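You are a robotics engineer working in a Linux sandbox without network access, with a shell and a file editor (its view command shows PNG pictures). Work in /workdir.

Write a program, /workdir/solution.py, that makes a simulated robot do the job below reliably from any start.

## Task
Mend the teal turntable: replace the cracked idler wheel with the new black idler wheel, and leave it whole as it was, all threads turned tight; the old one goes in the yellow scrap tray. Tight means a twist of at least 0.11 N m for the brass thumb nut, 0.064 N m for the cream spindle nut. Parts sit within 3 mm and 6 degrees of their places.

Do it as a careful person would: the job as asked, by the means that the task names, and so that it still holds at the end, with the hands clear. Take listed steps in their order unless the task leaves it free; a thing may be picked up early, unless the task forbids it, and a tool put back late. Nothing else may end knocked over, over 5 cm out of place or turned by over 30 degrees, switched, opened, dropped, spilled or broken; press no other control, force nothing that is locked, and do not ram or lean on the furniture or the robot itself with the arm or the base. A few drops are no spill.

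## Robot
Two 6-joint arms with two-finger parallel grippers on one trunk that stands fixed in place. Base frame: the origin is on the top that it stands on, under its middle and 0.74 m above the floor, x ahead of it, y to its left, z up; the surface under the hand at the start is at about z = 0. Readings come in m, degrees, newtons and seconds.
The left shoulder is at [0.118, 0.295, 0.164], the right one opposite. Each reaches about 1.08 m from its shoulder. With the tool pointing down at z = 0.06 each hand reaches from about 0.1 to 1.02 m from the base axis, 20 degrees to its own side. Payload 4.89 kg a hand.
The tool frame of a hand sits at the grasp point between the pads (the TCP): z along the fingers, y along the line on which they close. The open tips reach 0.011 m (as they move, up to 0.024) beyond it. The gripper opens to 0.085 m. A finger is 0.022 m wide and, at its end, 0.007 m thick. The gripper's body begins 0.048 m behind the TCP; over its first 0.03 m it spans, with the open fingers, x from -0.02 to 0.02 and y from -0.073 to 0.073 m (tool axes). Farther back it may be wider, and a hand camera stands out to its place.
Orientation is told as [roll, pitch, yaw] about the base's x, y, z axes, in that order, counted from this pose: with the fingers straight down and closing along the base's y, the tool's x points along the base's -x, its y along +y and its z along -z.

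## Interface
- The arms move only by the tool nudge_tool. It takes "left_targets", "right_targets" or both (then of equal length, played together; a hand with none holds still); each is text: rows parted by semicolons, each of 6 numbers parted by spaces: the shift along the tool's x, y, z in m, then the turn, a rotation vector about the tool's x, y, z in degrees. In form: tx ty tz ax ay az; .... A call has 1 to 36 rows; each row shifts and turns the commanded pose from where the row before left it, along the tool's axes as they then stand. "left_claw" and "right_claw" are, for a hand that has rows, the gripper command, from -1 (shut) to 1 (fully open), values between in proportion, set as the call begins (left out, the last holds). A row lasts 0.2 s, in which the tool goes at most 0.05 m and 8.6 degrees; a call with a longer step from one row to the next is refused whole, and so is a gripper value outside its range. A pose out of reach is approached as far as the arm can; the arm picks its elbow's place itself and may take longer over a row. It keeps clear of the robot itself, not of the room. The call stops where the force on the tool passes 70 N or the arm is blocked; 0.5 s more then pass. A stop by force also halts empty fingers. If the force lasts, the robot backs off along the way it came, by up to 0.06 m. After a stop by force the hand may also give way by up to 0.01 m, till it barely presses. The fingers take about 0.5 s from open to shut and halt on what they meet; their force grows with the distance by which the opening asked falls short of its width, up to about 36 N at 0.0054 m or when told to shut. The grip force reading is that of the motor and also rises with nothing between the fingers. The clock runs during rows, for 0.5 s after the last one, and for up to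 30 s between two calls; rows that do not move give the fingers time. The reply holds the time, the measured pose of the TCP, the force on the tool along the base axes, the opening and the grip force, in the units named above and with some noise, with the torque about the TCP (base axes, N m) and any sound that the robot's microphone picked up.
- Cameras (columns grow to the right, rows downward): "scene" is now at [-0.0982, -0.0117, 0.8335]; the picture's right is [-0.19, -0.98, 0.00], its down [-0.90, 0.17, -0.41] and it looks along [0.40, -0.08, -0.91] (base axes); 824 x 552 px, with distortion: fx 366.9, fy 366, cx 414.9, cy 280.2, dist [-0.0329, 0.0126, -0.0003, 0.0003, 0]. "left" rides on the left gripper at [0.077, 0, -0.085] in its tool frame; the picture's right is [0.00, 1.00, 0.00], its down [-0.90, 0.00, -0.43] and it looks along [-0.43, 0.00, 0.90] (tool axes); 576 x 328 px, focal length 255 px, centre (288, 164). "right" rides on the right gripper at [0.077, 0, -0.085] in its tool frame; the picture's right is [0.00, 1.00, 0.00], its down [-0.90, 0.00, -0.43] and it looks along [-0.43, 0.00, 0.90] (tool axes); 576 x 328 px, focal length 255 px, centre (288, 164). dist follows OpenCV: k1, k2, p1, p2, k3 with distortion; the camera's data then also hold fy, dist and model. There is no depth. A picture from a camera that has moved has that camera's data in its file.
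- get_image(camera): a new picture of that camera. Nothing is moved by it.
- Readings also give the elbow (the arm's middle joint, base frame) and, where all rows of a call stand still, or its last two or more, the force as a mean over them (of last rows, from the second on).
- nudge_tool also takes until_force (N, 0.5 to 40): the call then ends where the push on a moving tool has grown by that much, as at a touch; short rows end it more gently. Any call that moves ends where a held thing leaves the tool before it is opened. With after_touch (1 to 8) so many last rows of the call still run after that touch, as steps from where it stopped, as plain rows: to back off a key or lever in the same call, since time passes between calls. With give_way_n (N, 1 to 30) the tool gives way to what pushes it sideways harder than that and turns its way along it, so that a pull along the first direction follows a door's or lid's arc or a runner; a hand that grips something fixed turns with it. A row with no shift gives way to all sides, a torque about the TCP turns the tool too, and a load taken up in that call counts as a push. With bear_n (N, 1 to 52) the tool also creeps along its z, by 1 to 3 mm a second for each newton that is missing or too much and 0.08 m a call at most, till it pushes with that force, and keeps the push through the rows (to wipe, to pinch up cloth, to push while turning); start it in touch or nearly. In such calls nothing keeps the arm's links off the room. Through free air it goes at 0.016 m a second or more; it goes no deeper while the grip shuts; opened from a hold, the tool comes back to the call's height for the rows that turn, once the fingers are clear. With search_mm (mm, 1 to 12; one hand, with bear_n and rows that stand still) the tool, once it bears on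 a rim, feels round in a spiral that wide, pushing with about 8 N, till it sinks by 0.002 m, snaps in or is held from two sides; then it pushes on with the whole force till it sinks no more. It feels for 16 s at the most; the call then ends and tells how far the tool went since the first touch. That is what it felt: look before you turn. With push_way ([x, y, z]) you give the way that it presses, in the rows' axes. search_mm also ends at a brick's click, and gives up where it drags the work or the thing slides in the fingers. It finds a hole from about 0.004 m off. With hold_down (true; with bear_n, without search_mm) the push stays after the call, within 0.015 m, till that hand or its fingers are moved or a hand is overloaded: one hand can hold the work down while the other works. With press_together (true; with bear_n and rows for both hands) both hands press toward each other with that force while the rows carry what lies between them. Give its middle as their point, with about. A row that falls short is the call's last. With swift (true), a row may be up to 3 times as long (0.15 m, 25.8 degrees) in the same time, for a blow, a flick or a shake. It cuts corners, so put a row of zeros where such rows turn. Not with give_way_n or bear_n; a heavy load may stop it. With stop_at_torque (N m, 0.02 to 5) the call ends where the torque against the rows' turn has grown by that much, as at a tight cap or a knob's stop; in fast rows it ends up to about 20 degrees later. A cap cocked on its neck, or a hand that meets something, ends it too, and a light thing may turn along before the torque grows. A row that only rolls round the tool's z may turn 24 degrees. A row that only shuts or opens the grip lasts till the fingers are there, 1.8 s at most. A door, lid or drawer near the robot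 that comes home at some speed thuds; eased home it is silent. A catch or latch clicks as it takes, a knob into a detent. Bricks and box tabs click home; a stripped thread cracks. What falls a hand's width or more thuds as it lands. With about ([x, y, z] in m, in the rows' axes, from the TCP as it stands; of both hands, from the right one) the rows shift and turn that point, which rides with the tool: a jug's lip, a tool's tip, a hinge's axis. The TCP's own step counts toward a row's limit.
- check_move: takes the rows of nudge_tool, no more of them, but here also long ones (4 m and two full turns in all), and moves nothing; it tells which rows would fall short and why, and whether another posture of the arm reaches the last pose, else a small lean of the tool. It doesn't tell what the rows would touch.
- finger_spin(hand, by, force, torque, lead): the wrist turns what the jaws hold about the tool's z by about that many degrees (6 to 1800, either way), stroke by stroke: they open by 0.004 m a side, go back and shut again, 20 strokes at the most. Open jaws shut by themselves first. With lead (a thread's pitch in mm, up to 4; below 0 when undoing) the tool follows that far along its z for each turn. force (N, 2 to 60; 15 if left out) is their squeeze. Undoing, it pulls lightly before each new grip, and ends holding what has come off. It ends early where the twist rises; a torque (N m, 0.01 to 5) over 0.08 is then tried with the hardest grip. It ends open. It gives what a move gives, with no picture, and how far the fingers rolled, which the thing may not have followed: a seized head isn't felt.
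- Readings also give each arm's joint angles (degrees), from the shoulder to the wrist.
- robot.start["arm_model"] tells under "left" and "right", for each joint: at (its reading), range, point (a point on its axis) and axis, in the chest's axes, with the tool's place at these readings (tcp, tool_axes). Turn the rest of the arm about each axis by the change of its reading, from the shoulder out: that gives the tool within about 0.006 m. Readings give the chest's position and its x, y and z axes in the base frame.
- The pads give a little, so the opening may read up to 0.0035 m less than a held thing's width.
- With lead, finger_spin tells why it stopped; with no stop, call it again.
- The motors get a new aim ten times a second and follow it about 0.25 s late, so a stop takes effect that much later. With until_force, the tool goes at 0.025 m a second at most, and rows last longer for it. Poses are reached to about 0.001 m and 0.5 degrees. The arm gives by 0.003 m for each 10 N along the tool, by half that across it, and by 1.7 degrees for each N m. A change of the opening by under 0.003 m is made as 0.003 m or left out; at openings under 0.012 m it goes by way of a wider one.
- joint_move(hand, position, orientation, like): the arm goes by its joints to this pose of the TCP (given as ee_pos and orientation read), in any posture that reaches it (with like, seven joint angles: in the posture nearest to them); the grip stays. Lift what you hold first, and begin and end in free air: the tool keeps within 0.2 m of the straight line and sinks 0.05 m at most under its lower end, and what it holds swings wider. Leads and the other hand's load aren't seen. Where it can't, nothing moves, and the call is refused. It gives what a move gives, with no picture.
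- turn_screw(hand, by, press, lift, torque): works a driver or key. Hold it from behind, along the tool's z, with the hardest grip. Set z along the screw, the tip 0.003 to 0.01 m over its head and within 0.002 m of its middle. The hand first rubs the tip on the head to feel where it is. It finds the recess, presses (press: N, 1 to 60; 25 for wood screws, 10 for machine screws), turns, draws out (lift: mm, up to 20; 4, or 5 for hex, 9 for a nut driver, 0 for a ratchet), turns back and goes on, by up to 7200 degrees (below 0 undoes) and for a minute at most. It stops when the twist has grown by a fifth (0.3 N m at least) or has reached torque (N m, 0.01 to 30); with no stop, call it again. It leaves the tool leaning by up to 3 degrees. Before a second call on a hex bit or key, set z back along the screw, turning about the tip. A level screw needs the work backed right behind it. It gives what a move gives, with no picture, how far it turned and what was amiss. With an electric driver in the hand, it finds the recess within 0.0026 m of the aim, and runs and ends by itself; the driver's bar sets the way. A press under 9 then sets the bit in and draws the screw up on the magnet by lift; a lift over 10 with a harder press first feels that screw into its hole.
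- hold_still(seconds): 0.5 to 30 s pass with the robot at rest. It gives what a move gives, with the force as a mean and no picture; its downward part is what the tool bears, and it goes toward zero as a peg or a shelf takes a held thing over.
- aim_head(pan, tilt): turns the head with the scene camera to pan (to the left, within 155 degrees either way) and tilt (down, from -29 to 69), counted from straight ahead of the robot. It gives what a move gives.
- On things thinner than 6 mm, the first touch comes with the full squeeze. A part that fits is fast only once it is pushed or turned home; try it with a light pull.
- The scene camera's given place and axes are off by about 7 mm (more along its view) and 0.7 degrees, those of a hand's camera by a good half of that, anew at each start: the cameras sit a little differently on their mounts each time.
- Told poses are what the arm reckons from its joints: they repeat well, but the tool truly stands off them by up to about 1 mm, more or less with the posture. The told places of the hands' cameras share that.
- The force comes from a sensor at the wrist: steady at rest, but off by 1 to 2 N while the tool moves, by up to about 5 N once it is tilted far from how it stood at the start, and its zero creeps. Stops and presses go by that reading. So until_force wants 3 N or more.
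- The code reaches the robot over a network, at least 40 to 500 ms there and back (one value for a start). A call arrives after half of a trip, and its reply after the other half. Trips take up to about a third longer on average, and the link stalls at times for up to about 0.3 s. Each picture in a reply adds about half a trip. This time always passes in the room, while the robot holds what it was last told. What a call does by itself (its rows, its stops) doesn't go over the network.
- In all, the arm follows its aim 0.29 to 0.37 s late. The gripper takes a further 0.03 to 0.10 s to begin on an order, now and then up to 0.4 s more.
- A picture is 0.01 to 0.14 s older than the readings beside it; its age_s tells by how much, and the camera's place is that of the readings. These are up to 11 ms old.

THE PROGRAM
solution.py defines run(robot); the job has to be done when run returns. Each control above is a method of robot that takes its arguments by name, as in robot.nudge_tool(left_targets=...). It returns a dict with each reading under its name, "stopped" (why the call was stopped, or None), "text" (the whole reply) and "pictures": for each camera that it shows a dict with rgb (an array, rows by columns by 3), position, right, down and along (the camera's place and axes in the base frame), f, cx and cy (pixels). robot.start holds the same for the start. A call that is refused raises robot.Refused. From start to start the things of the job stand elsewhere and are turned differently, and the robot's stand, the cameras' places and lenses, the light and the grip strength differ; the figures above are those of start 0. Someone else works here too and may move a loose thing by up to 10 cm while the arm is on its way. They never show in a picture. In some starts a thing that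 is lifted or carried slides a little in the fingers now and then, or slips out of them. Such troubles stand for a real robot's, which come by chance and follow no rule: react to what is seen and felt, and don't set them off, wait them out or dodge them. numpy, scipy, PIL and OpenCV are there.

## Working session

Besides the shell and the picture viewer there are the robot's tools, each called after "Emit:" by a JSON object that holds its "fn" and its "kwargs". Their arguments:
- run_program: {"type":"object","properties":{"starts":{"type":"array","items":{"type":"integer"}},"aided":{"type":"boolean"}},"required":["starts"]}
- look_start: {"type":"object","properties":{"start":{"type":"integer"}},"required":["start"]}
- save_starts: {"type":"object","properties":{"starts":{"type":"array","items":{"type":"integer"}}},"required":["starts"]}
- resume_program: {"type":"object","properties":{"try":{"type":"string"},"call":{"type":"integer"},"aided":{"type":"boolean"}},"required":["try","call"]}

Start 0 reads:
time_s: 0.0
left_ee_pos: [0.5877, 0.5179, 0.3384]
left_orientation: [0.0, 0.0, 0.0]
left_ft_force: [0.2, -0.1, 0.0]
left_torque: [0.01, 0.03, -0.01]
left_opening: 0.0853
left_grip_force: 0.1
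left_joint angles: [-25.0, 3.8, 0.0, 87.3, 91.1, 90.0, -25.0]
left_elbow: [0.088, 0.4249, 0.5878]
right_ee_pos: [0.5597, -0.0366, 0.3374]
right_orientation: [0.0, -0.1, 0.0]
right_ft_force: [0.0, 0.0, -0.2]
right_torque: [0.0, 0.0, 0.0]
right_opening: 0.0853
right_grip_force: 0.0
right_joint angles: [25.2, 16.8, 0.0, 71.9, 88.9, 90.0, 25.2]
right_elbow: [0.1681, -0.361, 0.571]
chest position: [-0.0, -0.0001, 0.1641]
chest axes: [[1.0, 0.0, 0.0], [0.0, 1.0, 0.0], [0.0, 0.0, 1.0]]
head pan, tilt: [-10.7, 65.9]
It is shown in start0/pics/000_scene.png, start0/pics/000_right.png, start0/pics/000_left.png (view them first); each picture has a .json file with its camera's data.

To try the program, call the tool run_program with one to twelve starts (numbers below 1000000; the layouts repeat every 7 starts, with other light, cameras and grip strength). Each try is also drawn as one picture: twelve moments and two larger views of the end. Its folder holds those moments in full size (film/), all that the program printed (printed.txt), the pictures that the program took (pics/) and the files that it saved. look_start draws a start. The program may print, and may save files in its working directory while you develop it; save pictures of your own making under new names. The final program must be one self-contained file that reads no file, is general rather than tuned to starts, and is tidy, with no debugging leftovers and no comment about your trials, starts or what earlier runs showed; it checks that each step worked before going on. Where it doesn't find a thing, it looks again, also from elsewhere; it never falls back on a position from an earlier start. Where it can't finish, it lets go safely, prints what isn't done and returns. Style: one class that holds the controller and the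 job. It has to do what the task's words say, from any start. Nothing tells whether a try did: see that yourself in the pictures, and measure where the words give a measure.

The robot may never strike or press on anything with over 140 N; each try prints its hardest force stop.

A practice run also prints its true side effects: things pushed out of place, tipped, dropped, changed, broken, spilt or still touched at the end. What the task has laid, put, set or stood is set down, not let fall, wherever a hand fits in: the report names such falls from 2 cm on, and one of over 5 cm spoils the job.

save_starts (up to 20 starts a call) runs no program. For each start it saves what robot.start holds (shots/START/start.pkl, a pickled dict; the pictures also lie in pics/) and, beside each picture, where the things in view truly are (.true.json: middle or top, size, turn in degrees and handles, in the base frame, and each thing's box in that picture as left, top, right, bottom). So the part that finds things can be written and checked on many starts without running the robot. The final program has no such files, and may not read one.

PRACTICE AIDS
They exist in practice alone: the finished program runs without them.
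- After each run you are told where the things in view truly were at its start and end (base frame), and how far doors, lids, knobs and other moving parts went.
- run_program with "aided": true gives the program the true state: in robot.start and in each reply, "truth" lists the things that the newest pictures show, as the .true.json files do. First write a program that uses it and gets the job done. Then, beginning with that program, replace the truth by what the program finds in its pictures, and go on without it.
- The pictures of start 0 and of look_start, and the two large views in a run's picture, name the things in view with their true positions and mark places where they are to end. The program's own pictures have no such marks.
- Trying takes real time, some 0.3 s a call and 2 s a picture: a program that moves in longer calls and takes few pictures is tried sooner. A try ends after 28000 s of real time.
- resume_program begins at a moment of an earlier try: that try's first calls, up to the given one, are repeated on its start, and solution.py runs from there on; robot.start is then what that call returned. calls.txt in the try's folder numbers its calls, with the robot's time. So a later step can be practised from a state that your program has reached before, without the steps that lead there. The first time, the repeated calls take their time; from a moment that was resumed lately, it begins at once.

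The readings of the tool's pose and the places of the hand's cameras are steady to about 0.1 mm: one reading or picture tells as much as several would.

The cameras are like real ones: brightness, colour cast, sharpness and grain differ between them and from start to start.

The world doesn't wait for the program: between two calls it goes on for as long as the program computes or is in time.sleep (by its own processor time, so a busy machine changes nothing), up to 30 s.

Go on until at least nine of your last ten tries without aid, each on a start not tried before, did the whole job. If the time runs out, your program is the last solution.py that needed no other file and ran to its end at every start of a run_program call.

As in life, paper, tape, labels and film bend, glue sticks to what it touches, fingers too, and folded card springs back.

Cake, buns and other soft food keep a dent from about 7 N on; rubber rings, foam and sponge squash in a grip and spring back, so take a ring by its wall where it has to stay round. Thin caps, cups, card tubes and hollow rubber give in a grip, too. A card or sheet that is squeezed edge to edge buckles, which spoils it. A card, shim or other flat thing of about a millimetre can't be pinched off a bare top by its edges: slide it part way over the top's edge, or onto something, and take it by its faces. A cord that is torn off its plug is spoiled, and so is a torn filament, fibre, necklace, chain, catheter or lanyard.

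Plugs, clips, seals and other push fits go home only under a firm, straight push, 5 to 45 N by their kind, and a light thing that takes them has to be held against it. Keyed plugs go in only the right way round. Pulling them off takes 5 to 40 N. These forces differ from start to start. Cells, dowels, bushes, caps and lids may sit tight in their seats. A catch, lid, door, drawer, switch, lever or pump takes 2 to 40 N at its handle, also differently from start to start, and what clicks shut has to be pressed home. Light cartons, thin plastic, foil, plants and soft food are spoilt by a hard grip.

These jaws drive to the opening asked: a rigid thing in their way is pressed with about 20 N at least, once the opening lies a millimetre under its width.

```bash
cd /workdir; ls -laR . | head -50; cat start0/pics/*.json; nproc; free -g; python3 -c "import cv2, scipy, numpy; print(cv2.__version__, scipy.__version__, numpy.__version__)"
```

```text
.:
total 16
drwxr-xr-x  4 agent agent 4096 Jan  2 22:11 .
drwxr-xr-x 22 root  root  4096 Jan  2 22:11 ..
drwxr-xr-x  2 agent agent 4096 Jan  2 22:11 pics
drwxr-xr-x  3 agent agent 4096 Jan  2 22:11 start0

./pics:
total 8
drwxr-xr-x 2 agent agent 4096 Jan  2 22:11 .
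drwxr-xr-x 4 agent agent 4096 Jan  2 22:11 ..

./start0:
total 12
drwxr-xr-x 3 agent agent 4096 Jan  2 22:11 .
drwxr-xr-x 4 agent agent 4096 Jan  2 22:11 ..
drwxr-xr-x 2 agent agent 4096 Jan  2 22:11 pics

./start0/pics:
total 1016
drwxr-xr-x 2 agent agent   4096 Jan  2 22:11 .
drwxr-xr-x 3 agent agent   4096 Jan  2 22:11 ..
-rw-r--r-- 1 agent agent    192 Jan  1  1970 000_left.json
-rw-r--r-- 1 agent agent 219993 Jan  1  1970 000_left.png
-rw-r--r-- 1 agent agent    196 Jan  1  1970 000_right.json
-rw-r--r-- 1 agent agent 241222 Jan  1  1970 000_right.png
-rw-r--r-- 1 agent agent    280 Jan  1  1970 000_scene.json
-rw-r--r-- 1 agent agent 554955 Jan  1  1970 000_scene.png
{"position": [0.5115, 0.5183, 0.4224], "right": [0.0, 1.0, 0.0003], "down": [0.9031, -0.0001, 0.4293], "along": [0.4293, 0.0003, -0.9031], "f": 254.8, "cx": 288.0, "cy": 164.0, "age_s": 0.052}{"position": [0.4818, -0.0376, 0.4219], "right": [-0.0008, 1.0, 0.0014], "down": [0.9024, 0.0002, 0.4309], "along": [0.4309, 0.0016, -0.9024], "f": 254.8, "cx": 288.0, "cy": 164.0, "age_s": 0.036}{"position": [-0.0982, -0.0117, 0.8335], "right": [-0.1856, -0.9826, 0.0], "down": [-0.8972, 0.1695, -0.4077], "along": [0.4007, -0.0757, -0.9131], "f": 366.9, "cx": 414.9, "cy": 280.2, "fy": 366.0, "dist": [-0.0329, 0.0126, -0.0003, 0.0003, 0], "model": "radial", "age_s": 0.025}2
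               total        used        free      shared  buff/cache   available
Mem:               3           0           3           0           0           3
Swap:              0           0           0
4.12.0 1.16.1 2.3.5
```

View /workdir/start0/pics/000_scene.png

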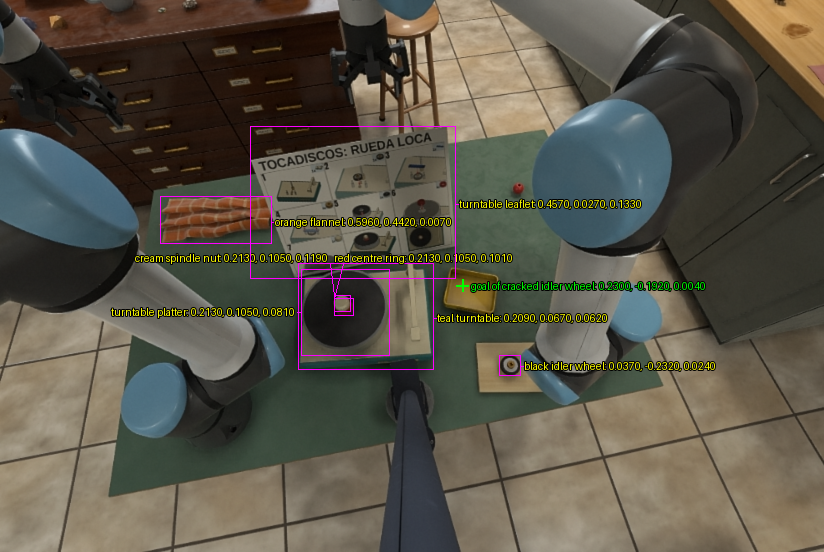

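View /workdir/start0/pics/000_right.png

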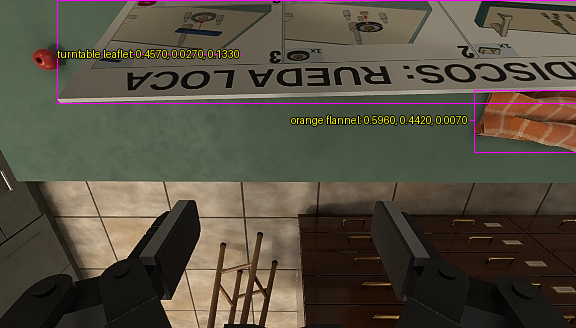

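View /workdir/start0/pics/000_left.png

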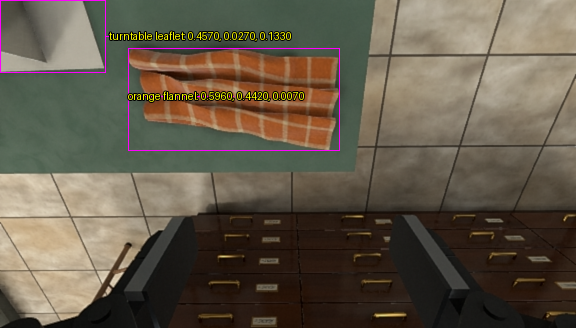

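Emit:
{"fn": "save_starts", "kwargs": {"starts": [0,1,2,3,4,5,6,7,8,9,10,11,12,13]}}

```text
shots/0: start.pkl, pics/000_scene.true.json, pics/000_right.true.json, pics/000_left.true.json
shots/1: start.pkl, pics/000_scene.true.json, pics/000_right.true.json, pics/000_left.true.json
shots/2: start.pkl, pics/000_scene.true.json, pics/000_right.true.json, pics/000_left.true.json
shots/3: start.pkl, pics/000_scene.true.json, pics/000_right.true.json, pics/000_left.true.json
shots/4: start.pkl, pics/000_scene.true.json, pics/000_right.true.json, pics/000_left.true.json
shots/5: start.pkl, pics/000_scene.true.json, pics/000_right.true.json, pics/000_left.true.json
shots/6: start.pkl, pics/000_scene.true.json, pics/000_right.true.json, pics/000_left.true.json
shots/7: start.pkl, pics/000_scene.true.json, pics/000_right.true.json, pics/000_left.true.json
shots/8: start.pkl, pics/000_scene.true.json, pics/000_right.true.json, pics/000_left.true.json
shots/9: start.pkl, pics/000_scene.true.json, pics/000_right.true.json, pics/000_left.true.json
shots/10: start.pkl, pics/000_scene.true.json, pics/000_right.true.json, pics/000_left.true.json
shots/11: start.pkl, pics/000_scene.true.json, pics/000_right.true.json, pics/000_left.true.json
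shots/12: start.pkl, pics/000_scene.true.json, pics/000_right.true.json, pics/000_left.true.json
shots/13: start.pkl, pics/000_scene.true.json, pics/000_right.true.json, pics/000_left.true.json
```

```bash
cd /workdir; find . -type f | head -100
```

```text
./shots/3/start.pkl
./shots/3/pics/000_scene.png
./shots/3/pics/000_left.json
./shots/3/pics/000_left.png
./shots/3/pics/000_scene.json
./shots/3/pics/000_scene.true.json
./shots/3/pics/000_right.true.json
./shots/3/pics/000_right.png
./shots/3/pics/000_left.true.json
./shots/3/pics/000_right.json
./shots/8/start.pkl
./shots/8/pics/000_scene.png
./shots/8/pics/000_left.json
./shots/8/pics/000_left.png
./shots/8/pics/000_scene.json
./shots/8/pics/000_scene.true.json
./shots/8/pics/000_right.true.json
./shots/8/pics/000_right.png
./shots/8/pics/000_left.true.json
./shots/8/pics/000_right.json
./shots/5/start.pkl
./shots/5/pics/000_scene.png
./shots/5/pics/000_left.json
./shots/5/pics/000_left.png
./shots/5/pics/000_scene.json
./shots/5/pics/000_scene.true.json
./shots/5/pics/000_right.true.json
./shots/5/pics/000_right.png
./shots/5/pics/000_left.true.json
./shots/5/pics/000_right.json
./shots/9/start.pkl
./shots/9/pics/000_scene.png
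./shots/9/pics/000_left.json
./shots/9/pics/000_left.png
./shots/9/pics/000_scene.json
./shots/9/pics/000_scene.true.json
./shots/9/pics/000_right.true.json
./shots/9/pics/000_right.png
./shots/9/pics/000_left.true.json
./shots/9/pics/000_right.json
./shots/2/start.pkl
./shots/2/pics/000_scene.png
./shots/2/pics/000_left.json
./shots/2/pics/000_left.png
./shots/2/pics/000_scene.json
./shots/2/pics/000_scene.true.json
./shots/2/pics/000_right.true.json
./shots/2/pics/000_right.png
./shots/2/pics/000_left.true.json
./shots/2/pics/000_right.json
./shots/11/start.pkl
./shots/11/pics/000_scene.png
./shots/11/pics/000_left.json
./shots/11/pics/000_left.png
./shots/11/pics/000_scene.json
./shots/11/pics/000_scene.true.json
./shots/11/pics/000_right.true.json
./shots/11/pics/000_right.png
./shots/11/pics/000_left.true.json
./shots/11/pics/000_right.json
./shots/13/start.pkl
./shots/13/pics/000_scene.png
./shots/13/pics/000_left.json
./shots/13/pics/000_left.png
./shots/13/pics/000_scene.json
./shots/13/pics/000_scene.true.json
./shots/13/pics/000_right.true.json
./shots/13/pics/000_right.png
./shots/13/pics/000_left.true.json
./shots/13/pics/000_right.json
./shots/6/start.pkl
./shots/6/pics/000_scene.png
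./shots/6/pics/000_left.json
./shots/6/pics/000_left.png
./shots/6/pics/000_scene.json
./shots/6/pics/000_scene.true.json
./shots/6/pics/000_right.true.json
./shots/6/pics/000_right.png
./shots/6/pics/000_left.true.json
./shots/6/pics/000_right.json
./shots/7/start.pkl
./shots/7/pics/000_scene.png
./shots/7/pics/000_left.json
./shots/7/pics/000_left.png
./shots/7/pics/000_scene.json
./shots/7/pics/000_scene.true.json
./shots/7/pics/000_right.true.json
./shots/7/pics/000_right.png
./shots/7/pics/000_left.true.json
./shots/7/pics/000_right.json
./shots/0/start.pkl
./shots/0/pics/000_scene.png
./shots/0/pics/000_left.json
./shots/0/pics/000_left.png
./shots/0/pics/000_scene.json
./shots/0/pics/000_scene.true.json
./shots/0/pics/000_right.true.json
./shots/0/pics/000_right.png
./shots/0/pics/000_left.true.json
./shots/0/pics/000_right.json
```

```bash
cd /workdir; cat shots/0/pics/000_scene.true.json; echo; python3 -c "
import pickle, json
d=pickle.load(open('shots/0/start.pkl','rb'))
for k,v in d.items():
    if k=='pictures':
        print(k,{c:{a:(b.shape if a=='rgb' else b) for a,b in p.items()} for c,p in v.items()})
    else: print(k,v)
for s in range(14):
    print('---',s)
    for t in json.load(open(f'shots/{s}/pics/000_scene.true.json')):
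        print(t)
"
```

```text
{"time_s": 0.0, "things": [{"name": "teal turntable", "centre": [0.209, 0.067, 0.062], "size": [0.3, 0.22, 0.124], "yaw": -97.0, "tilt": 0, "foot_top_z": [0.0, 0.124], "box": [298, 263, 433, 369]}, {"name": "black idler wheel", "centre": [0.037, -0.232, 0.024], "size": [0.044, 0.044, 0.016], "yaw": -101.0, "tilt": 0, "foot_top_z": [0.016, 0.032], "box": [499, 355, 520, 375]}, {"name": "turntable platter", "centre": [0.213, 0.105, 0.081], "size": [0.188, 0.188, 0.057], "yaw": -97.0, "tilt": 0, "foot_top_z": [0.052, 0.109], "box": [301, 269, 389, 355]}, {"name": "red centre ring", "centre": [0.213, 0.105, 0.101], "size": [0.038, 0.038, 0.015], "yaw": -97.0, "tilt": 0, "foot_top_z": [0.094, 0.109], "box": [334, 298, 353, 315]}, {"name": "cream spindle nut", "centre": [0.213, 0.105, 0.119], "size": [0.032, 0.032, 0.018], "yaw": -97.0, "tilt": 0, "foot_top_z": [0.11, 0.128], "box": [334, 295, 350, 311]}, {"name": "yellow scrap tray", "top": [0.23, -0.192, 0.004], "size": [0.112, 0.092], "yaw": -113.0}, {"name": "turntable leaflet", "centre": [0.457, 0.027, 0.133], "size": [0.42, 0.193, 0.265], "yaw": -88.0, "tilt": 0, "foot_top_z": [0.0, 0.265], "box": [250, 126, 455, 278]}, {"name": "orange flannel", "centre": [0.596, 0.442, 0.007], "corners": [[0.523, 0.293, 0.001], [0.628, 0.288, 0.001], [0.685, 0.589, 0.001], [0.535, 0.593, 0.001]], "top_z": 0.029, "own_corners": [[0.685, 0.589, 0.001], [0.535, 0.593, 0.001], [0.523, 0.293, 0.001], [0.622, 0.293, 0.021]], "lies_open": 0.4, "box": [160, 196, 271, 243]}]}
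stopped None
text time_s: 0.0
left_ee_pos: [0.5877, 0.5179, 0.3384]
left_orientation: [0.0, 0.0, 0.0]
left_ft_force: [0.2, -0.1, 0.0]
left_torque: [0.01, 0.03, -0.01]
left_opening: 0.0853
left_grip_force: 0.1
left_joint angles: [-25.0, 3.8, 0.0, 87.3, 91.1, 90.0, -25.0]
left_elbow: [0.088, 0.4249, 0.5878]
right_ee_pos: [0.5597, -0.0366, 0.3374]
right_orientation: [0.0, -0.1, 0.0]
right_ft_force: [0.0, 0.0, -0.2]
right_torque: [0.0, 0.0, 0.0]
right_opening: 0.0853
right_grip_force: 0.0
right_joint angles: [25.2, 16.8, 0.0, 71.9, 88.9, 90.0, 25.2]
right_elbow: [0.1681, -0.361, 0.571]
chest position: [-0.0, -0.0001, 0.1641]
chest axes: [[1.0, 0.0, 0.0], [0.0, 1.0, 0.0], [0.0, 0.0, 1.0]]
head pan, tilt: [-10.7, 65.9]
time_s 0.0
left_ee_pos [0.5877, 0.5179, 0.3384]
left_orientation [0.0, 0.0, 0.0]
left_ft_force [0.2, -0.1, 0.0]
left_torque [0.01, 0.03, -0.01]
left_opening 0.0853
left_grip_force 0.1
left_joint angles [-25.0, 3.8, 0.0, 87.3, 91.1, 90.0, -25.0]
left_elbow [0.088, 0.4249, 0.5878]
right_ee_pos [0.5597, -0.0366, 0.3374]
right_orientation [0.0, -0.1, 0.0]
right_ft_force [0.0, 0.0, -0.2]
right_torque [0.0, 0.0, 0.0]
right_opening 0.0853
right_grip_force 0.0
right_joint angles [25.2, 16.8, 0.0, 71.9, 88.9, 90.0, 25.2]
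right_elbow [0.1681, -0.361, 0.571]
chest position [-0.0, -0.0001, 0.1641]
chest axes [[1.0, 0.0, 0.0], [0.0, 1.0, 0.0], [0.0, 0.0, 1.0]]
head pan, tilt [-10.7, 65.9]
pictures {'scene': {'position': array([-0.0982, -0.0117,  0.8335]), 'right': array([-0.1856, -0.9826,  0.    ]), 'down': array([-0.8972,  0.1695, -0.4077]), 'along': array([ 0.4007, -0.0757, -0.9131]), 'f': 366.9, 'cx': 414.9, 'cy': 280.2, 'fy': 366.0, 'dist': array([-0.0329,  0.0126, -0.0003,  0.0003,  0.    ]), 'model': 'radial', 'age_s': 0.025, 'rgb': (552, 824, 3)}, 'right': {'position': array([ 0.4818, -0.0376,  0.4219]), 'right': array([-8.0e-04,  1.0e+00,  1.4e-03]), 'down': array([9.024e-01, 2.000e-04, 4.309e-01]), 'along': array([ 0.4309,  0.0016, -0.9024]), 'f': 254.8, 'cx': 288.0, 'cy': 164.0, 'age_s': 0.036, 'rgb': (328, 576, 3)}, 'left': {'position': array([0.5115, 0.5183, 0.4224]), 'right': array([0.e+00, 1.e+00, 3.e-04]), 'down': array([ 9.031e-01, -1.000e-04,  4.293e-01]), 'along': array([ 4.293e-01,  3.000e-04, -9.031e-01]), 'f': 254.8, 'cx': 288.0, 'cy': 164.0, 'age_s': 0.052, 'rgb': (328, 576, 3)}}
arm_model {'left': {'at': [-25.0, 3.77, 0.01, 87.33, 91.1, 89.98, -25.0], 'range': [[-170.0, 170.0], [-95.0, 112.0], [0.0, 0.0], [2.0, 164.0], [-66.0, 273.0], [-170.0, 170.0], [-175.0, 175.0]], 'point': [[0.06, 0.42, 0.0], [0.1183, 0.2949, 0.0], [0.1183, 0.2949, 0.0], [0.0883, 0.4255, 0.4241], [0.4435, 0.5911, 0.4165], [0.4972, 0.476, 0.4165], [0.5878, 0.5182, 0.3165]], 'axis': [[0.0, 0.0, -1.0], [-0.4225, 0.9063, 0.0], [0.0, 0.0, 0.0], [-0.4225, 0.9063, 0.0], [0.4225, -0.9063, 0.0], [0.9063, 0.4225, -0.0002], [0.0001, 0.0004, 1.0]], 'slides': [False, False, False, False, False, False, False], 'tcp': [0.5878, 0.5181, 0.1745], 'tool_axes': [[-1.0, 0.0002, 0.0001], [0.0002, 1.0, -0.0004], [-0.0001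, -0.0004, -1.0]]}, 'right': {'at': [25.19, 16.83, 0.0, 71.94, 88.85, 90.01, 25.17], 'range': [[-170.0, 170.0], [-95.0, 112.0], [0.0, 0.0], [2.0, 164.0], [-66.0, 273.0], [-170.0, 170.0], [-175.0, 175.0]], 'point': [[0.06, -0.42, 0.0], [0.0013, -0.2951, 0.0], [0.0013, -0.2951, 0.0], [0.1684, -0.3613, 0.4068], [0.523, -0.1945, 0.4152], [0.4689, -0.0795, 0.4152], [0.5596, -0.0369, 0.3154]], 'axis': [[0.0, 0.0, 1.0], [-0.4257, 0.9049, 0.0], [0.0, 0.0, 0.0], [-0.4257, 0.9049, 0.0], [0.4257, -0.9049, 0.0], [-0.9049, -0.4257, -0.0014], [0.0013, 0.0005, -1.0]], 'slides': [False, False, False, False, False, False, False], 'tcp': [0.5598, -0.0369, 0.1733], 'tool_axes': [[-1.0, -0.0004, -0.0013], [-0.0004, 1.0, 0.0005], [0.0013, 0.0005, -1.0]]}}
--- 0
time_s
things
--- 1
time_s
things
--- 2
time_s
things
--- 3
time_s
things
--- 4
time_s
things
--- 5
time_s
things
--- 6
time_s
things
--- 7
time_s
things
--- 8
time_s
things
--- 9
time_s
things
--- 10
time_s
things
--- 11
time_s
things
--- 12
time_s
things
--- 13
time_s
things
```

```bash
cd /workdir; mkdir -p v; python3 -c "
import cv2, numpy as np
ims=[cv2.imread(f'shots/{s}/pics/000_scene.png') for s in range(14)]
print([i.shape for i in ims])
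ims=[cv2.resize(i,(824,552)) for i in ims]
cv2.imwrite('v/a.png',np.vstack([np.hstack(ims[0:2]),np.hstack(ims[2:4])]))
cv2.imwrite('v/b.png',np.vstack([np.hstack(ims[4:6]),np.hstack(ims[6:8])]))
"
```

```text
[(552, 824, 3), (552, 824, 3), (552, 824, 3), (552, 824, 3), (552, 824, 3), (552, 824, 3), (552, 824, 3), (552, 824, 3), (552, 824, 3), (552, 824, 3), (552, 824, 3), (552, 824, 3), (552, 824, 3), (552, 824, 3)]
```

```bash
cd /workdir; python3 -c "
import pickle, json
for s in range(14):
    d=pickle.load(open(f'shots/{s}/start.pkl','rb'))
    print('---',s, d['left_ee_pos'], d['right_ee_pos'], d['head pan, tilt'], d['chest position'], d['pictures']['scene']['position'], d['pictures']['scene']['f'], d['pictures']['left']['f'], d['arm_model']['left']['point'][0], d['arm_model']['right']['point'][0])
    for t in json.load(open(f'shots/{s}/pics/000_scene.true.json'))['things']:
        print('   ',t['name'], t.get('centre',t.get('top')), t.get('size'), t.get('yaw'), t.get('foot_top_z'))
"
```

```text
--- 0 [0.5877, 0.5179, 0.3384] [0.5597, -0.0366, 0.3374] [-10.7, 65.9] [-0.0, -0.0001, 0.1641] [-0.0982 -0.0117  0.8335] 366.9 254.8 [0.06, 0.42, 0.0] [0.06, -0.42, 0.0]
    teal turntable [0.209, 0.067, 0.062] [0.3, 0.22, 0.124] -97.0 [0.0, 0.124]
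    black idler wheel [0.037, -0.232, 0.024] [0.044, 0.044, 0.016] -101.0 [0.016, 0.032]
    turntable platter [0.213, 0.105, 0.081] [0.188, 0.188, 0.057] -97.0 [0.052, 0.109]
    red centre ring [0.213, 0.105, 0.101] [0.038, 0.038, 0.015] -97.0 [0.094, 0.109]
    cream spindle nut [0.213, 0.105, 0.119] [0.032, 0.032, 0.018] -97.0 [0.11, 0.128]
    yellow scrap tray [0.23, -0.192, 0.004] [0.112, 0.092] -113.0 None
    turntable leaflet [0.457, 0.027, 0.133] [0.42, 0.193, 0.265] -88.0 [0.0, 0.265]
    orange flannel [0.596, 0.442, 0.007] None None None
--- 1 [0.6027, 0.1285, 0.2834] [0.5093, -0.2363, 0.3541] [-4.8, 68.7] [-0.0, 0.0, 0.164] [-0.1013 -0.0049  0.8306] 449.9 254.8 [0.06, 0.42, 0.0] [0.06, -0.42, 0.0]
    teal turntable [0.194, 0.004, 0.062] [0.3, 0.22, 0.124] -91.0 [0.0, 0.124]
    black idler wheel [0.082, -0.247, 0.024] [0.044, 0.044, 0.016] -84.0 [0.016, 0.032]
    turntable platter [0.195, 0.042, 0.081] [0.188, 0.188, 0.057] -91.0 [0.052, 0.109]
    red centre ring [0.195, 0.042, 0.101] [0.038, 0.038, 0.015] -91.0 [0.094, 0.109]
    cream spindle nut [0.195, 0.042, 0.119] [0.032, 0.032, 0.018] -91.0 [0.11, 0.128]
    yellow scrap tray [0.238, -0.29, 0.004] [0.112, 0.092] -93.0 None
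    turntable leaflet [0.434, 0.023, 0.133] [0.42, 0.193, 0.265] -93.0 [0.0, 0.265]
    red bead [0.51, -0.4, 0.014] [0.03, 0.03, 0.027] -8.0 [0.0, 0.027]
    orange flannel [0.596, 0.442, 0.007] None None None
    yellow scrap tray [0.238, -0.29, 0.013] [0.12, 0.1, 0.025] -93.0 [0.0, 0.025]
--- 2 [0.5337, 0.1731, 0.3144] [0.5757, -0.2938, 0.3407] [-10.9, 65.0] [0.0, 0.0, 0.1641] [-0.0971 -0.0122  0.8345] 370.6 254.8 [0.06, 0.42, 0.0] [0.06, -0.42, 0.0]
    teal turntable [0.2, 0.015, 0.062] [0.3, 0.22, 0.124] -94.0 [0.0, 0.124]
    black idler wheel [0.074, -0.262, 0.024] [0.044, 0.044, 0.016] -102.0 [0.016, 0.032]
    turntable platter [0.203, 0.053, 0.081] [0.188, 0.188, 0.057] -94.0 [0.052, 0.109]
    red centre ring [0.203, 0.053, 0.101] [0.038, 0.038, 0.015] -94.0 [0.094, 0.109]
    cream spindle nut [0.203, 0.053, 0.119] [0.032, 0.032, 0.018] -94.0 [0.11, 0.128]
    yellow scrap tray [0.246, -0.25, 0.004] [0.112, 0.092] -121.0 None
    turntable leaflet [0.447, 0.029, 0.133] [0.42, 0.193, 0.265] -87.0 [0.0, 0.265]
    red bead [0.51, -0.4, 0.014] [0.03, 0.03, 0.027] -8.0 [0.0, 0.027]
    orange flannel [0.596, 0.442, 0.007] None None None
--- 3 [0.5907, 0.4233, 0.3063] [0.4738, -0.0308, 0.2922] [-13.6, 71.6] [-0.0, 0.0, 0.1641] [-0.1068 -0.0129  0.8277] 328.4 254.8 [0.06, 0.42, 0.0] [0.06, -0.42, 0.0]
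    teal turntable [0.184, 0.075, 0.062] [0.3, 0.22, 0.124] -94.0 [0.0, 0.124]
    black idler wheel [0.064, -0.22, 0.024] [0.044, 0.044, 0.016] -93.0 [0.016, 0.032]
    turntable platter [0.187, 0.113, 0.081] [0.188, 0.188, 0.057] -94.0 [0.052, 0.109]
    red centre ring [0.187, 0.113, 0.101] [0.038, 0.038, 0.015] -94.0 [0.094, 0.109]
    cream spindle nut [0.187, 0.113, 0.119] [0.032, 0.032, 0.018] -94.0 [0.11, 0.128]
    yellow scrap tray [0.256, -0.213, 0.004] [0.112, 0.092] -98.0 None
    turntable leaflet [0.452, 0.059, 0.133] [0.42, 0.193, 0.265] -83.0 [0.0, 0.265]
    orange flannel [0.596, 0.442, 0.007] None None None
    yellow scrap tray [0.256, -0.213, 0.013] [0.12, 0.1, 0.025] -98.0 [0.0, 0.025]
--- 4 [0.6153, 0.4204, 0.341] [0.533, -0.1724, 0.3256] [0.1, 62.6] [-0.0002, -0.0001, 0.164] [-9.260e-02  1.000e-04  8.373e-01] 439.9 254.8 [0.06, 0.42, 0.0] [0.06, -0.42, 0.0]
    teal turntable [0.196, 0.037, 0.062] [0.3, 0.22, 0.124] -96.0 [0.0, 0.124]
    black idler wheel [0.029, -0.266, 0.024] [0.044, 0.044, 0.016] -70.0 [0.016, 0.032]
    turntable platter [0.2, 0.075, 0.081] [0.188, 0.188, 0.057] -96.0 [0.052, 0.109]
    red centre ring [0.2, 0.075, 0.101] [0.038, 0.038, 0.015] -96.0 [0.094, 0.109]
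    cream spindle nut [0.2, 0.075, 0.119] [0.032, 0.032, 0.018] -96.0 [0.11, 0.128]
    yellow scrap tray [0.255, -0.22, 0.004] [0.112, 0.092] -88.0 None
    turntable leaflet [0.444, 0.014, 0.133] [0.42, 0.193, 0.265] -90.0 [0.0, 0.265]
    orange flannel [0.596, 0.442, 0.007] None None None
    red bead [0.51, -0.4, 0.014] [0.03, 0.03, 0.027] -8.0 [0.0, 0.027]
    yellow scrap tray [0.255, -0.22, 0.013] [0.12, 0.1, 0.025] -88.0 [0.0, 0.025]
--- 5 [0.6482, 0.4115, 0.3006] [0.5514, -0.1045, 0.2626] [-9.1, 61.7] [-0.0001, 0.0001, 0.1641] [-0.0924 -0.0108  0.8384] 434.9 254.8 [0.06, 0.42, 0.0] [0.06, -0.42, 0.0]
    teal turntable [0.199, 0.056, 0.062] [0.3, 0.22, 0.124] -93.0 [0.0, 0.124]
    black idler wheel [0.038, -0.204, 0.024] [0.044, 0.044, 0.016] -89.0 [0.016, 0.032]
    turntable platter [0.201, 0.094, 0.081] [0.188, 0.188, 0.057] -93.0 [0.052, 0.109]
    red centre ring [0.201, 0.094, 0.101] [0.038, 0.038, 0.015] -93.0 [0.094, 0.109]
    cream spindle nut [0.201, 0.094, 0.119] [0.032, 0.032, 0.018] -93.0 [0.11, 0.128]
    yellow scrap tray [0.256, -0.282, 0.004] [0.112, 0.092] -106.0 None
    turntable leaflet [0.45, 0.005, 0.133] [0.42, 0.193, 0.265] -91.0 [0.0, 0.265]
    orange flannel [0.596, 0.442, 0.007] None None None
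    red bead [0.51, -0.4, 0.014] [0.03, 0.03, 0.027] -8.0 [0.0, 0.027]
    yellow scrap tray [0.256, -0.282, 0.013] [0.12, 0.1, 0.025] -106.0 [0.0, 0.025]
--- 6 [0.6341, 0.3512, 0.3111] [0.554, -0.0901, 0.2907] [-12.0, 65.1] [0.0001, 0.0002, 0.1641] [-0.0974 -0.0133  0.8344] 331.6 254.8 [0.06, 0.42, 0.0] [0.06, -0.42, 0.0]
    teal turntable [0.203, 0.062, 0.062] [0.3, 0.22, 0.124] -95.0 [0.0, 0.124]
    black idler wheel [0.067, -0.214, 0.024] [0.044, 0.044, 0.016] -94.0 [0.016, 0.032]
    turntable platter [0.206, 0.1, 0.081] [0.188, 0.188, 0.057] -95.0 [0.052, 0.109]
    red centre ring [0.206, 0.1, 0.101] [0.038, 0.038, 0.015] -95.0 [0.094, 0.109]
    cream spindle nut [0.206, 0.1, 0.119] [0.032, 0.032, 0.018] -95.0 [0.11, 0.128]
    yellow scrap tray [0.25, -0.288, 0.004] [0.112, 0.092] -78.0 None
    turntable leaflet [0.454, 0.035, 0.133] [0.42, 0.193, 0.265] -95.0 [0.0, 0.265]
    orange flannel [0.596, 0.442, 0.007] None None None
    red bead [0.51, -0.4, 0.014] [0.03, 0.03, 0.027] -8.0 [0.0, 0.027]
--- 7 [0.6479, 0.4469, 0.3134] [0.5478, -0.1201, 0.3189] [-26.7, 64.8] [0.0, 0.0001, 0.1639] [-0.1024 -0.0289  0.8348] 332.2 254.8 [0.06, 0.42, 0.0] [0.06, -0.42, 0.0]
    teal turntable [0.209, 0.067, 0.062] [0.3, 0.22, 0.124] -97.0 [0.0, 0.124]
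    black idler wheel [0.037, -0.232, 0.024] [0.044, 0.044, 0.016] -101.0 [0.016, 0.032]
    turntable platter [0.213, 0.105, 0.081] [0.188, 0.188, 0.057] -97.0 [0.052, 0.109]
    red centre ring [0.213, 0.105, 0.101] [0.038, 0.038, 0.015] -97.0 [0.094, 0.109]
    cream spindle nut [0.213, 0.105, 0.119] [0.032, 0.032, 0.018] -97.0 [0.11, 0.128]
    yellow scrap tray [0.23, -0.192, 0.004] [0.112, 0.092] -113.0 None
    turntable leaflet [0.457, 0.027, 0.133] [0.42, 0.193, 0.265] -88.0 [0.0, 0.265]
    orange flannel [0.596, 0.442, 0.007] None None None
    red bead [0.51, -0.4, 0.014] [0.03, 0.03, 0.027] -8.0 [0.0, 0.027]
--- 8 [0.5441, 0.1348, 0.2756] [0.5059, -0.2427, 0.3081] [-3.4, 64.5] [0.0001, 0.0, 0.1641] [-0.0953 -0.0039  0.8352] 352.3 254.8 [0.06, 0.42, 0.0] [0.06, -0.42, 0.0]
    teal turntable [0.194, 0.004, 0.062] [0.3, 0.22, 0.124] -91.0 [0.0, 0.124]
    black idler wheel [0.082, -0.247, 0.024] [0.044, 0.044, 0.016] -84.0 [0.016, 0.032]
    turntable platter [0.195, 0.042, 0.081] [0.188, 0.188, 0.057] -91.0 [0.052, 0.109]
    red centre ring [0.195, 0.042, 0.101] [0.038, 0.038, 0.015] -91.0 [0.094, 0.109]
    cream spindle nut [0.195, 0.042, 0.119] [0.032, 0.032, 0.018] -91.0 [0.11, 0.128]
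    yellow scrap tray [0.238, -0.29, 0.004] [0.112, 0.092] -93.0 None
    turntable leaflet [0.434, 0.023, 0.133] [0.42, 0.193, 0.265] -93.0 [0.0, 0.265]
    red bead [0.51, -0.4, 0.014] [0.03, 0.03, 0.027] -8.0 [0.0, 0.027]
    yellow scrap tray [0.238, -0.29, 0.013] [0.12, 0.1, 0.025] -93.0 [0.0, 0.025]
    orange flannel [0.596, 0.442, 0.007] None None None
--- 9 [0.5339, 0.1723, 0.3176] [0.5187, -0.2142, 0.3682] [-30.9, 68.8] [-0.0, 0.0, 0.164] [-0.1094 -0.0302  0.8305] 356.9 254.8 [0.06, 0.42, 0.0] [0.06, -0.42, 0.0]
    teal turntable [0.2, 0.015, 0.062] [0.3, 0.22, 0.124] -94.0 [0.0, 0.124]
    black idler wheel [0.074, -0.262, 0.024] [0.044, 0.044, 0.016] -102.0 [0.016, 0.032]
    turntable platter [0.203, 0.052, 0.081] [0.188, 0.188, 0.057] -94.0 [0.052, 0.109]
    red centre ring [0.203, 0.052, 0.101] [0.038, 0.038, 0.015] -94.0 [0.094, 0.109]
    cream spindle nut [0.203, 0.052, 0.119] [0.032, 0.032, 0.018] -94.0 [0.11, 0.128]
    yellow scrap tray [0.245, -0.25, 0.004] [0.112, 0.092] -121.0 None
    turntable leaflet [0.447, 0.028, 0.133] [0.42, 0.193, 0.265] -87.0 [0.0, 0.265]
    red bead [0.51, -0.4, 0.014] [0.03, 0.03, 0.027] -8.0 [0.0, 0.027]
    orange flannel [0.596, 0.442, 0.007] None None None
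--- 10 [0.4927, 0.4457, 0.3288] [0.5574, -0.0589, 0.3073] [10.4, 65.0] [-0.0001, -0.0, 0.164] [-0.0969  0.0116  0.8346] 385.4 254.8 [0.06, 0.42, 0.0] [0.06, -0.42, 0.0]
    teal turntable [0.184, 0.075, 0.062] [0.3, 0.22, 0.124] -94.0 [0.0, 0.124]
    black idler wheel [0.064, -0.219, 0.024] [0.044, 0.044, 0.016] -93.0 [0.016, 0.032]
    turntable platter [0.187, 0.113, 0.081] [0.188, 0.188, 0.057] -94.0 [0.052, 0.109]
    red centre ring [0.187, 0.113, 0.101] [0.038, 0.038, 0.015] -94.0 [0.094, 0.109]
    cream spindle nut [0.187, 0.113, 0.119] [0.032, 0.032, 0.018] -94.0 [0.11, 0.128]
    yellow scrap tray [0.256, -0.213, 0.004] [0.112, 0.092] -98.0 None
    turntable leaflet [0.451, 0.059, 0.133] [0.42, 0.193, 0.265] -83.0 [0.0, 0.265]
    orange flannel [0.596, 0.442, 0.007] None None None
--- 11 [0.6727, 0.3992, 0.291] [0.5325, -0.1766, 0.3137] [-9.7, 69.1] [0.0001, 0.0002, 0.164] [-0.1025 -0.0099  0.8301] 428.8 254.8 [0.06, 0.42, 0.0] [0.06, -0.42, 0.0]
    teal turntable [0.196, 0.037, 0.062] [0.3, 0.22, 0.124] -96.0 [0.0, 0.124]
    black idler wheel [0.029, -0.266, 0.024] [0.044, 0.044, 0.016] -70.0 [0.016, 0.032]
    turntable platter [0.2, 0.075, 0.081] [0.188, 0.188, 0.057] -96.0 [0.052, 0.109]
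    red centre ring [0.2, 0.075, 0.101] [0.038, 0.038, 0.015] -96.0 [0.094, 0.109]
    cream spindle nut [0.2, 0.075, 0.119] [0.032, 0.032, 0.018] -96.0 [0.11, 0.128]
    yellow scrap tray [0.255, -0.22, 0.004] [0.112, 0.092] -88.0 None
    orange flannel [0.596, 0.442, 0.007] None None None
    turntable leaflet [0.444, 0.014, 0.133] [0.42, 0.193, 0.265] -90.0 [0.0, 0.265]
    red bead [0.51, -0.4, 0.014] [0.03, 0.03, 0.027] -8.0 [0.0, 0.027]
    yellow scrap tray [0.255, -0.22, 0.013] [0.12, 0.1, 0.025] -88.0 [0.0, 0.025]
--- 12 [0.5371, 0.2827, 0.2864] [0.5786, -0.1698, 0.3102] [-11.2, 69.6] [-0.0002, -0.0, 0.164] [-0.1035 -0.0112  0.8297] 412.9 254.8 [0.06, 0.42, 0.0] [0.06, -0.42, 0.0]
    teal turntable [0.199, 0.056, 0.062] [0.3, 0.22, 0.124] -93.0 [0.0, 0.124]
    black idler wheel [0.038, -0.204, 0.024] [0.044, 0.044, 0.016] -89.0 [0.016, 0.032]
    turntable platter [0.201, 0.094, 0.081] [0.188, 0.188, 0.057] -93.0 [0.052, 0.109]
    red centre ring [0.201, 0.094, 0.101] [0.038, 0.038, 0.015] -93.0 [0.094, 0.109]
    cream spindle nut [0.201, 0.094, 0.119] [0.032, 0.032, 0.018] -93.0 [0.11, 0.128]
    yellow scrap tray [0.256, -0.282, 0.004] [0.112, 0.092] -106.0 None
    turntable leaflet [0.45, 0.005, 0.133] [0.42, 0.193, 0.265] -91.0 [0.0, 0.265]
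    orange flannel [0.596, 0.442, 0.007] None None None
    red bead [0.51, -0.4, 0.014] [0.03, 0.03, 0.027] -8.0 [0.0, 0.027]
--- 13 [0.6131, 0.3121, 0.2988] [0.5504, -0.1091, 0.2675] [4.0, 67.9] [-0.0002, 0.0, 0.164] [-0.1     0.0041  0.8314] 326.6 254.8 [0.06, 0.42, 0.0] [0.06, -0.42, 0.0]
    teal turntable [0.203, 0.062, 0.062] [0.3, 0.22, 0.124] -95.0 [0.0, 0.124]
    black idler wheel [0.067, -0.214, 0.024] [0.044, 0.044, 0.016] -94.0 [0.016, 0.032]
    turntable platter [0.206, 0.1, 0.081] [0.188, 0.188, 0.057] -95.0 [0.052, 0.109]
    red centre ring [0.206, 0.1, 0.101] [0.038, 0.038, 0.015] -95.0 [0.094, 0.109]
    cream spindle nut [0.206, 0.1, 0.119] [0.032, 0.032, 0.018] -95.0 [0.11, 0.128]
    yellow scrap tray [0.25, -0.288, 0.004] [0.112, 0.092] -78.0 None
    turntable leaflet [0.454, 0.035, 0.133] [0.42, 0.193, 0.265] -95.0 [0.0, 0.265]
    orange flannel [0.596, 0.442, 0.007] None None None
    red bead [0.51, -0.4, 0.014] [0.03, 0.03, 0.027] -8.0 [0.0, 0.027]
    yellow scrap tray [0.25, -0.288, 0.013] [0.12, 0.1, 0.025] -78.0 [0.0, 0.025]
```

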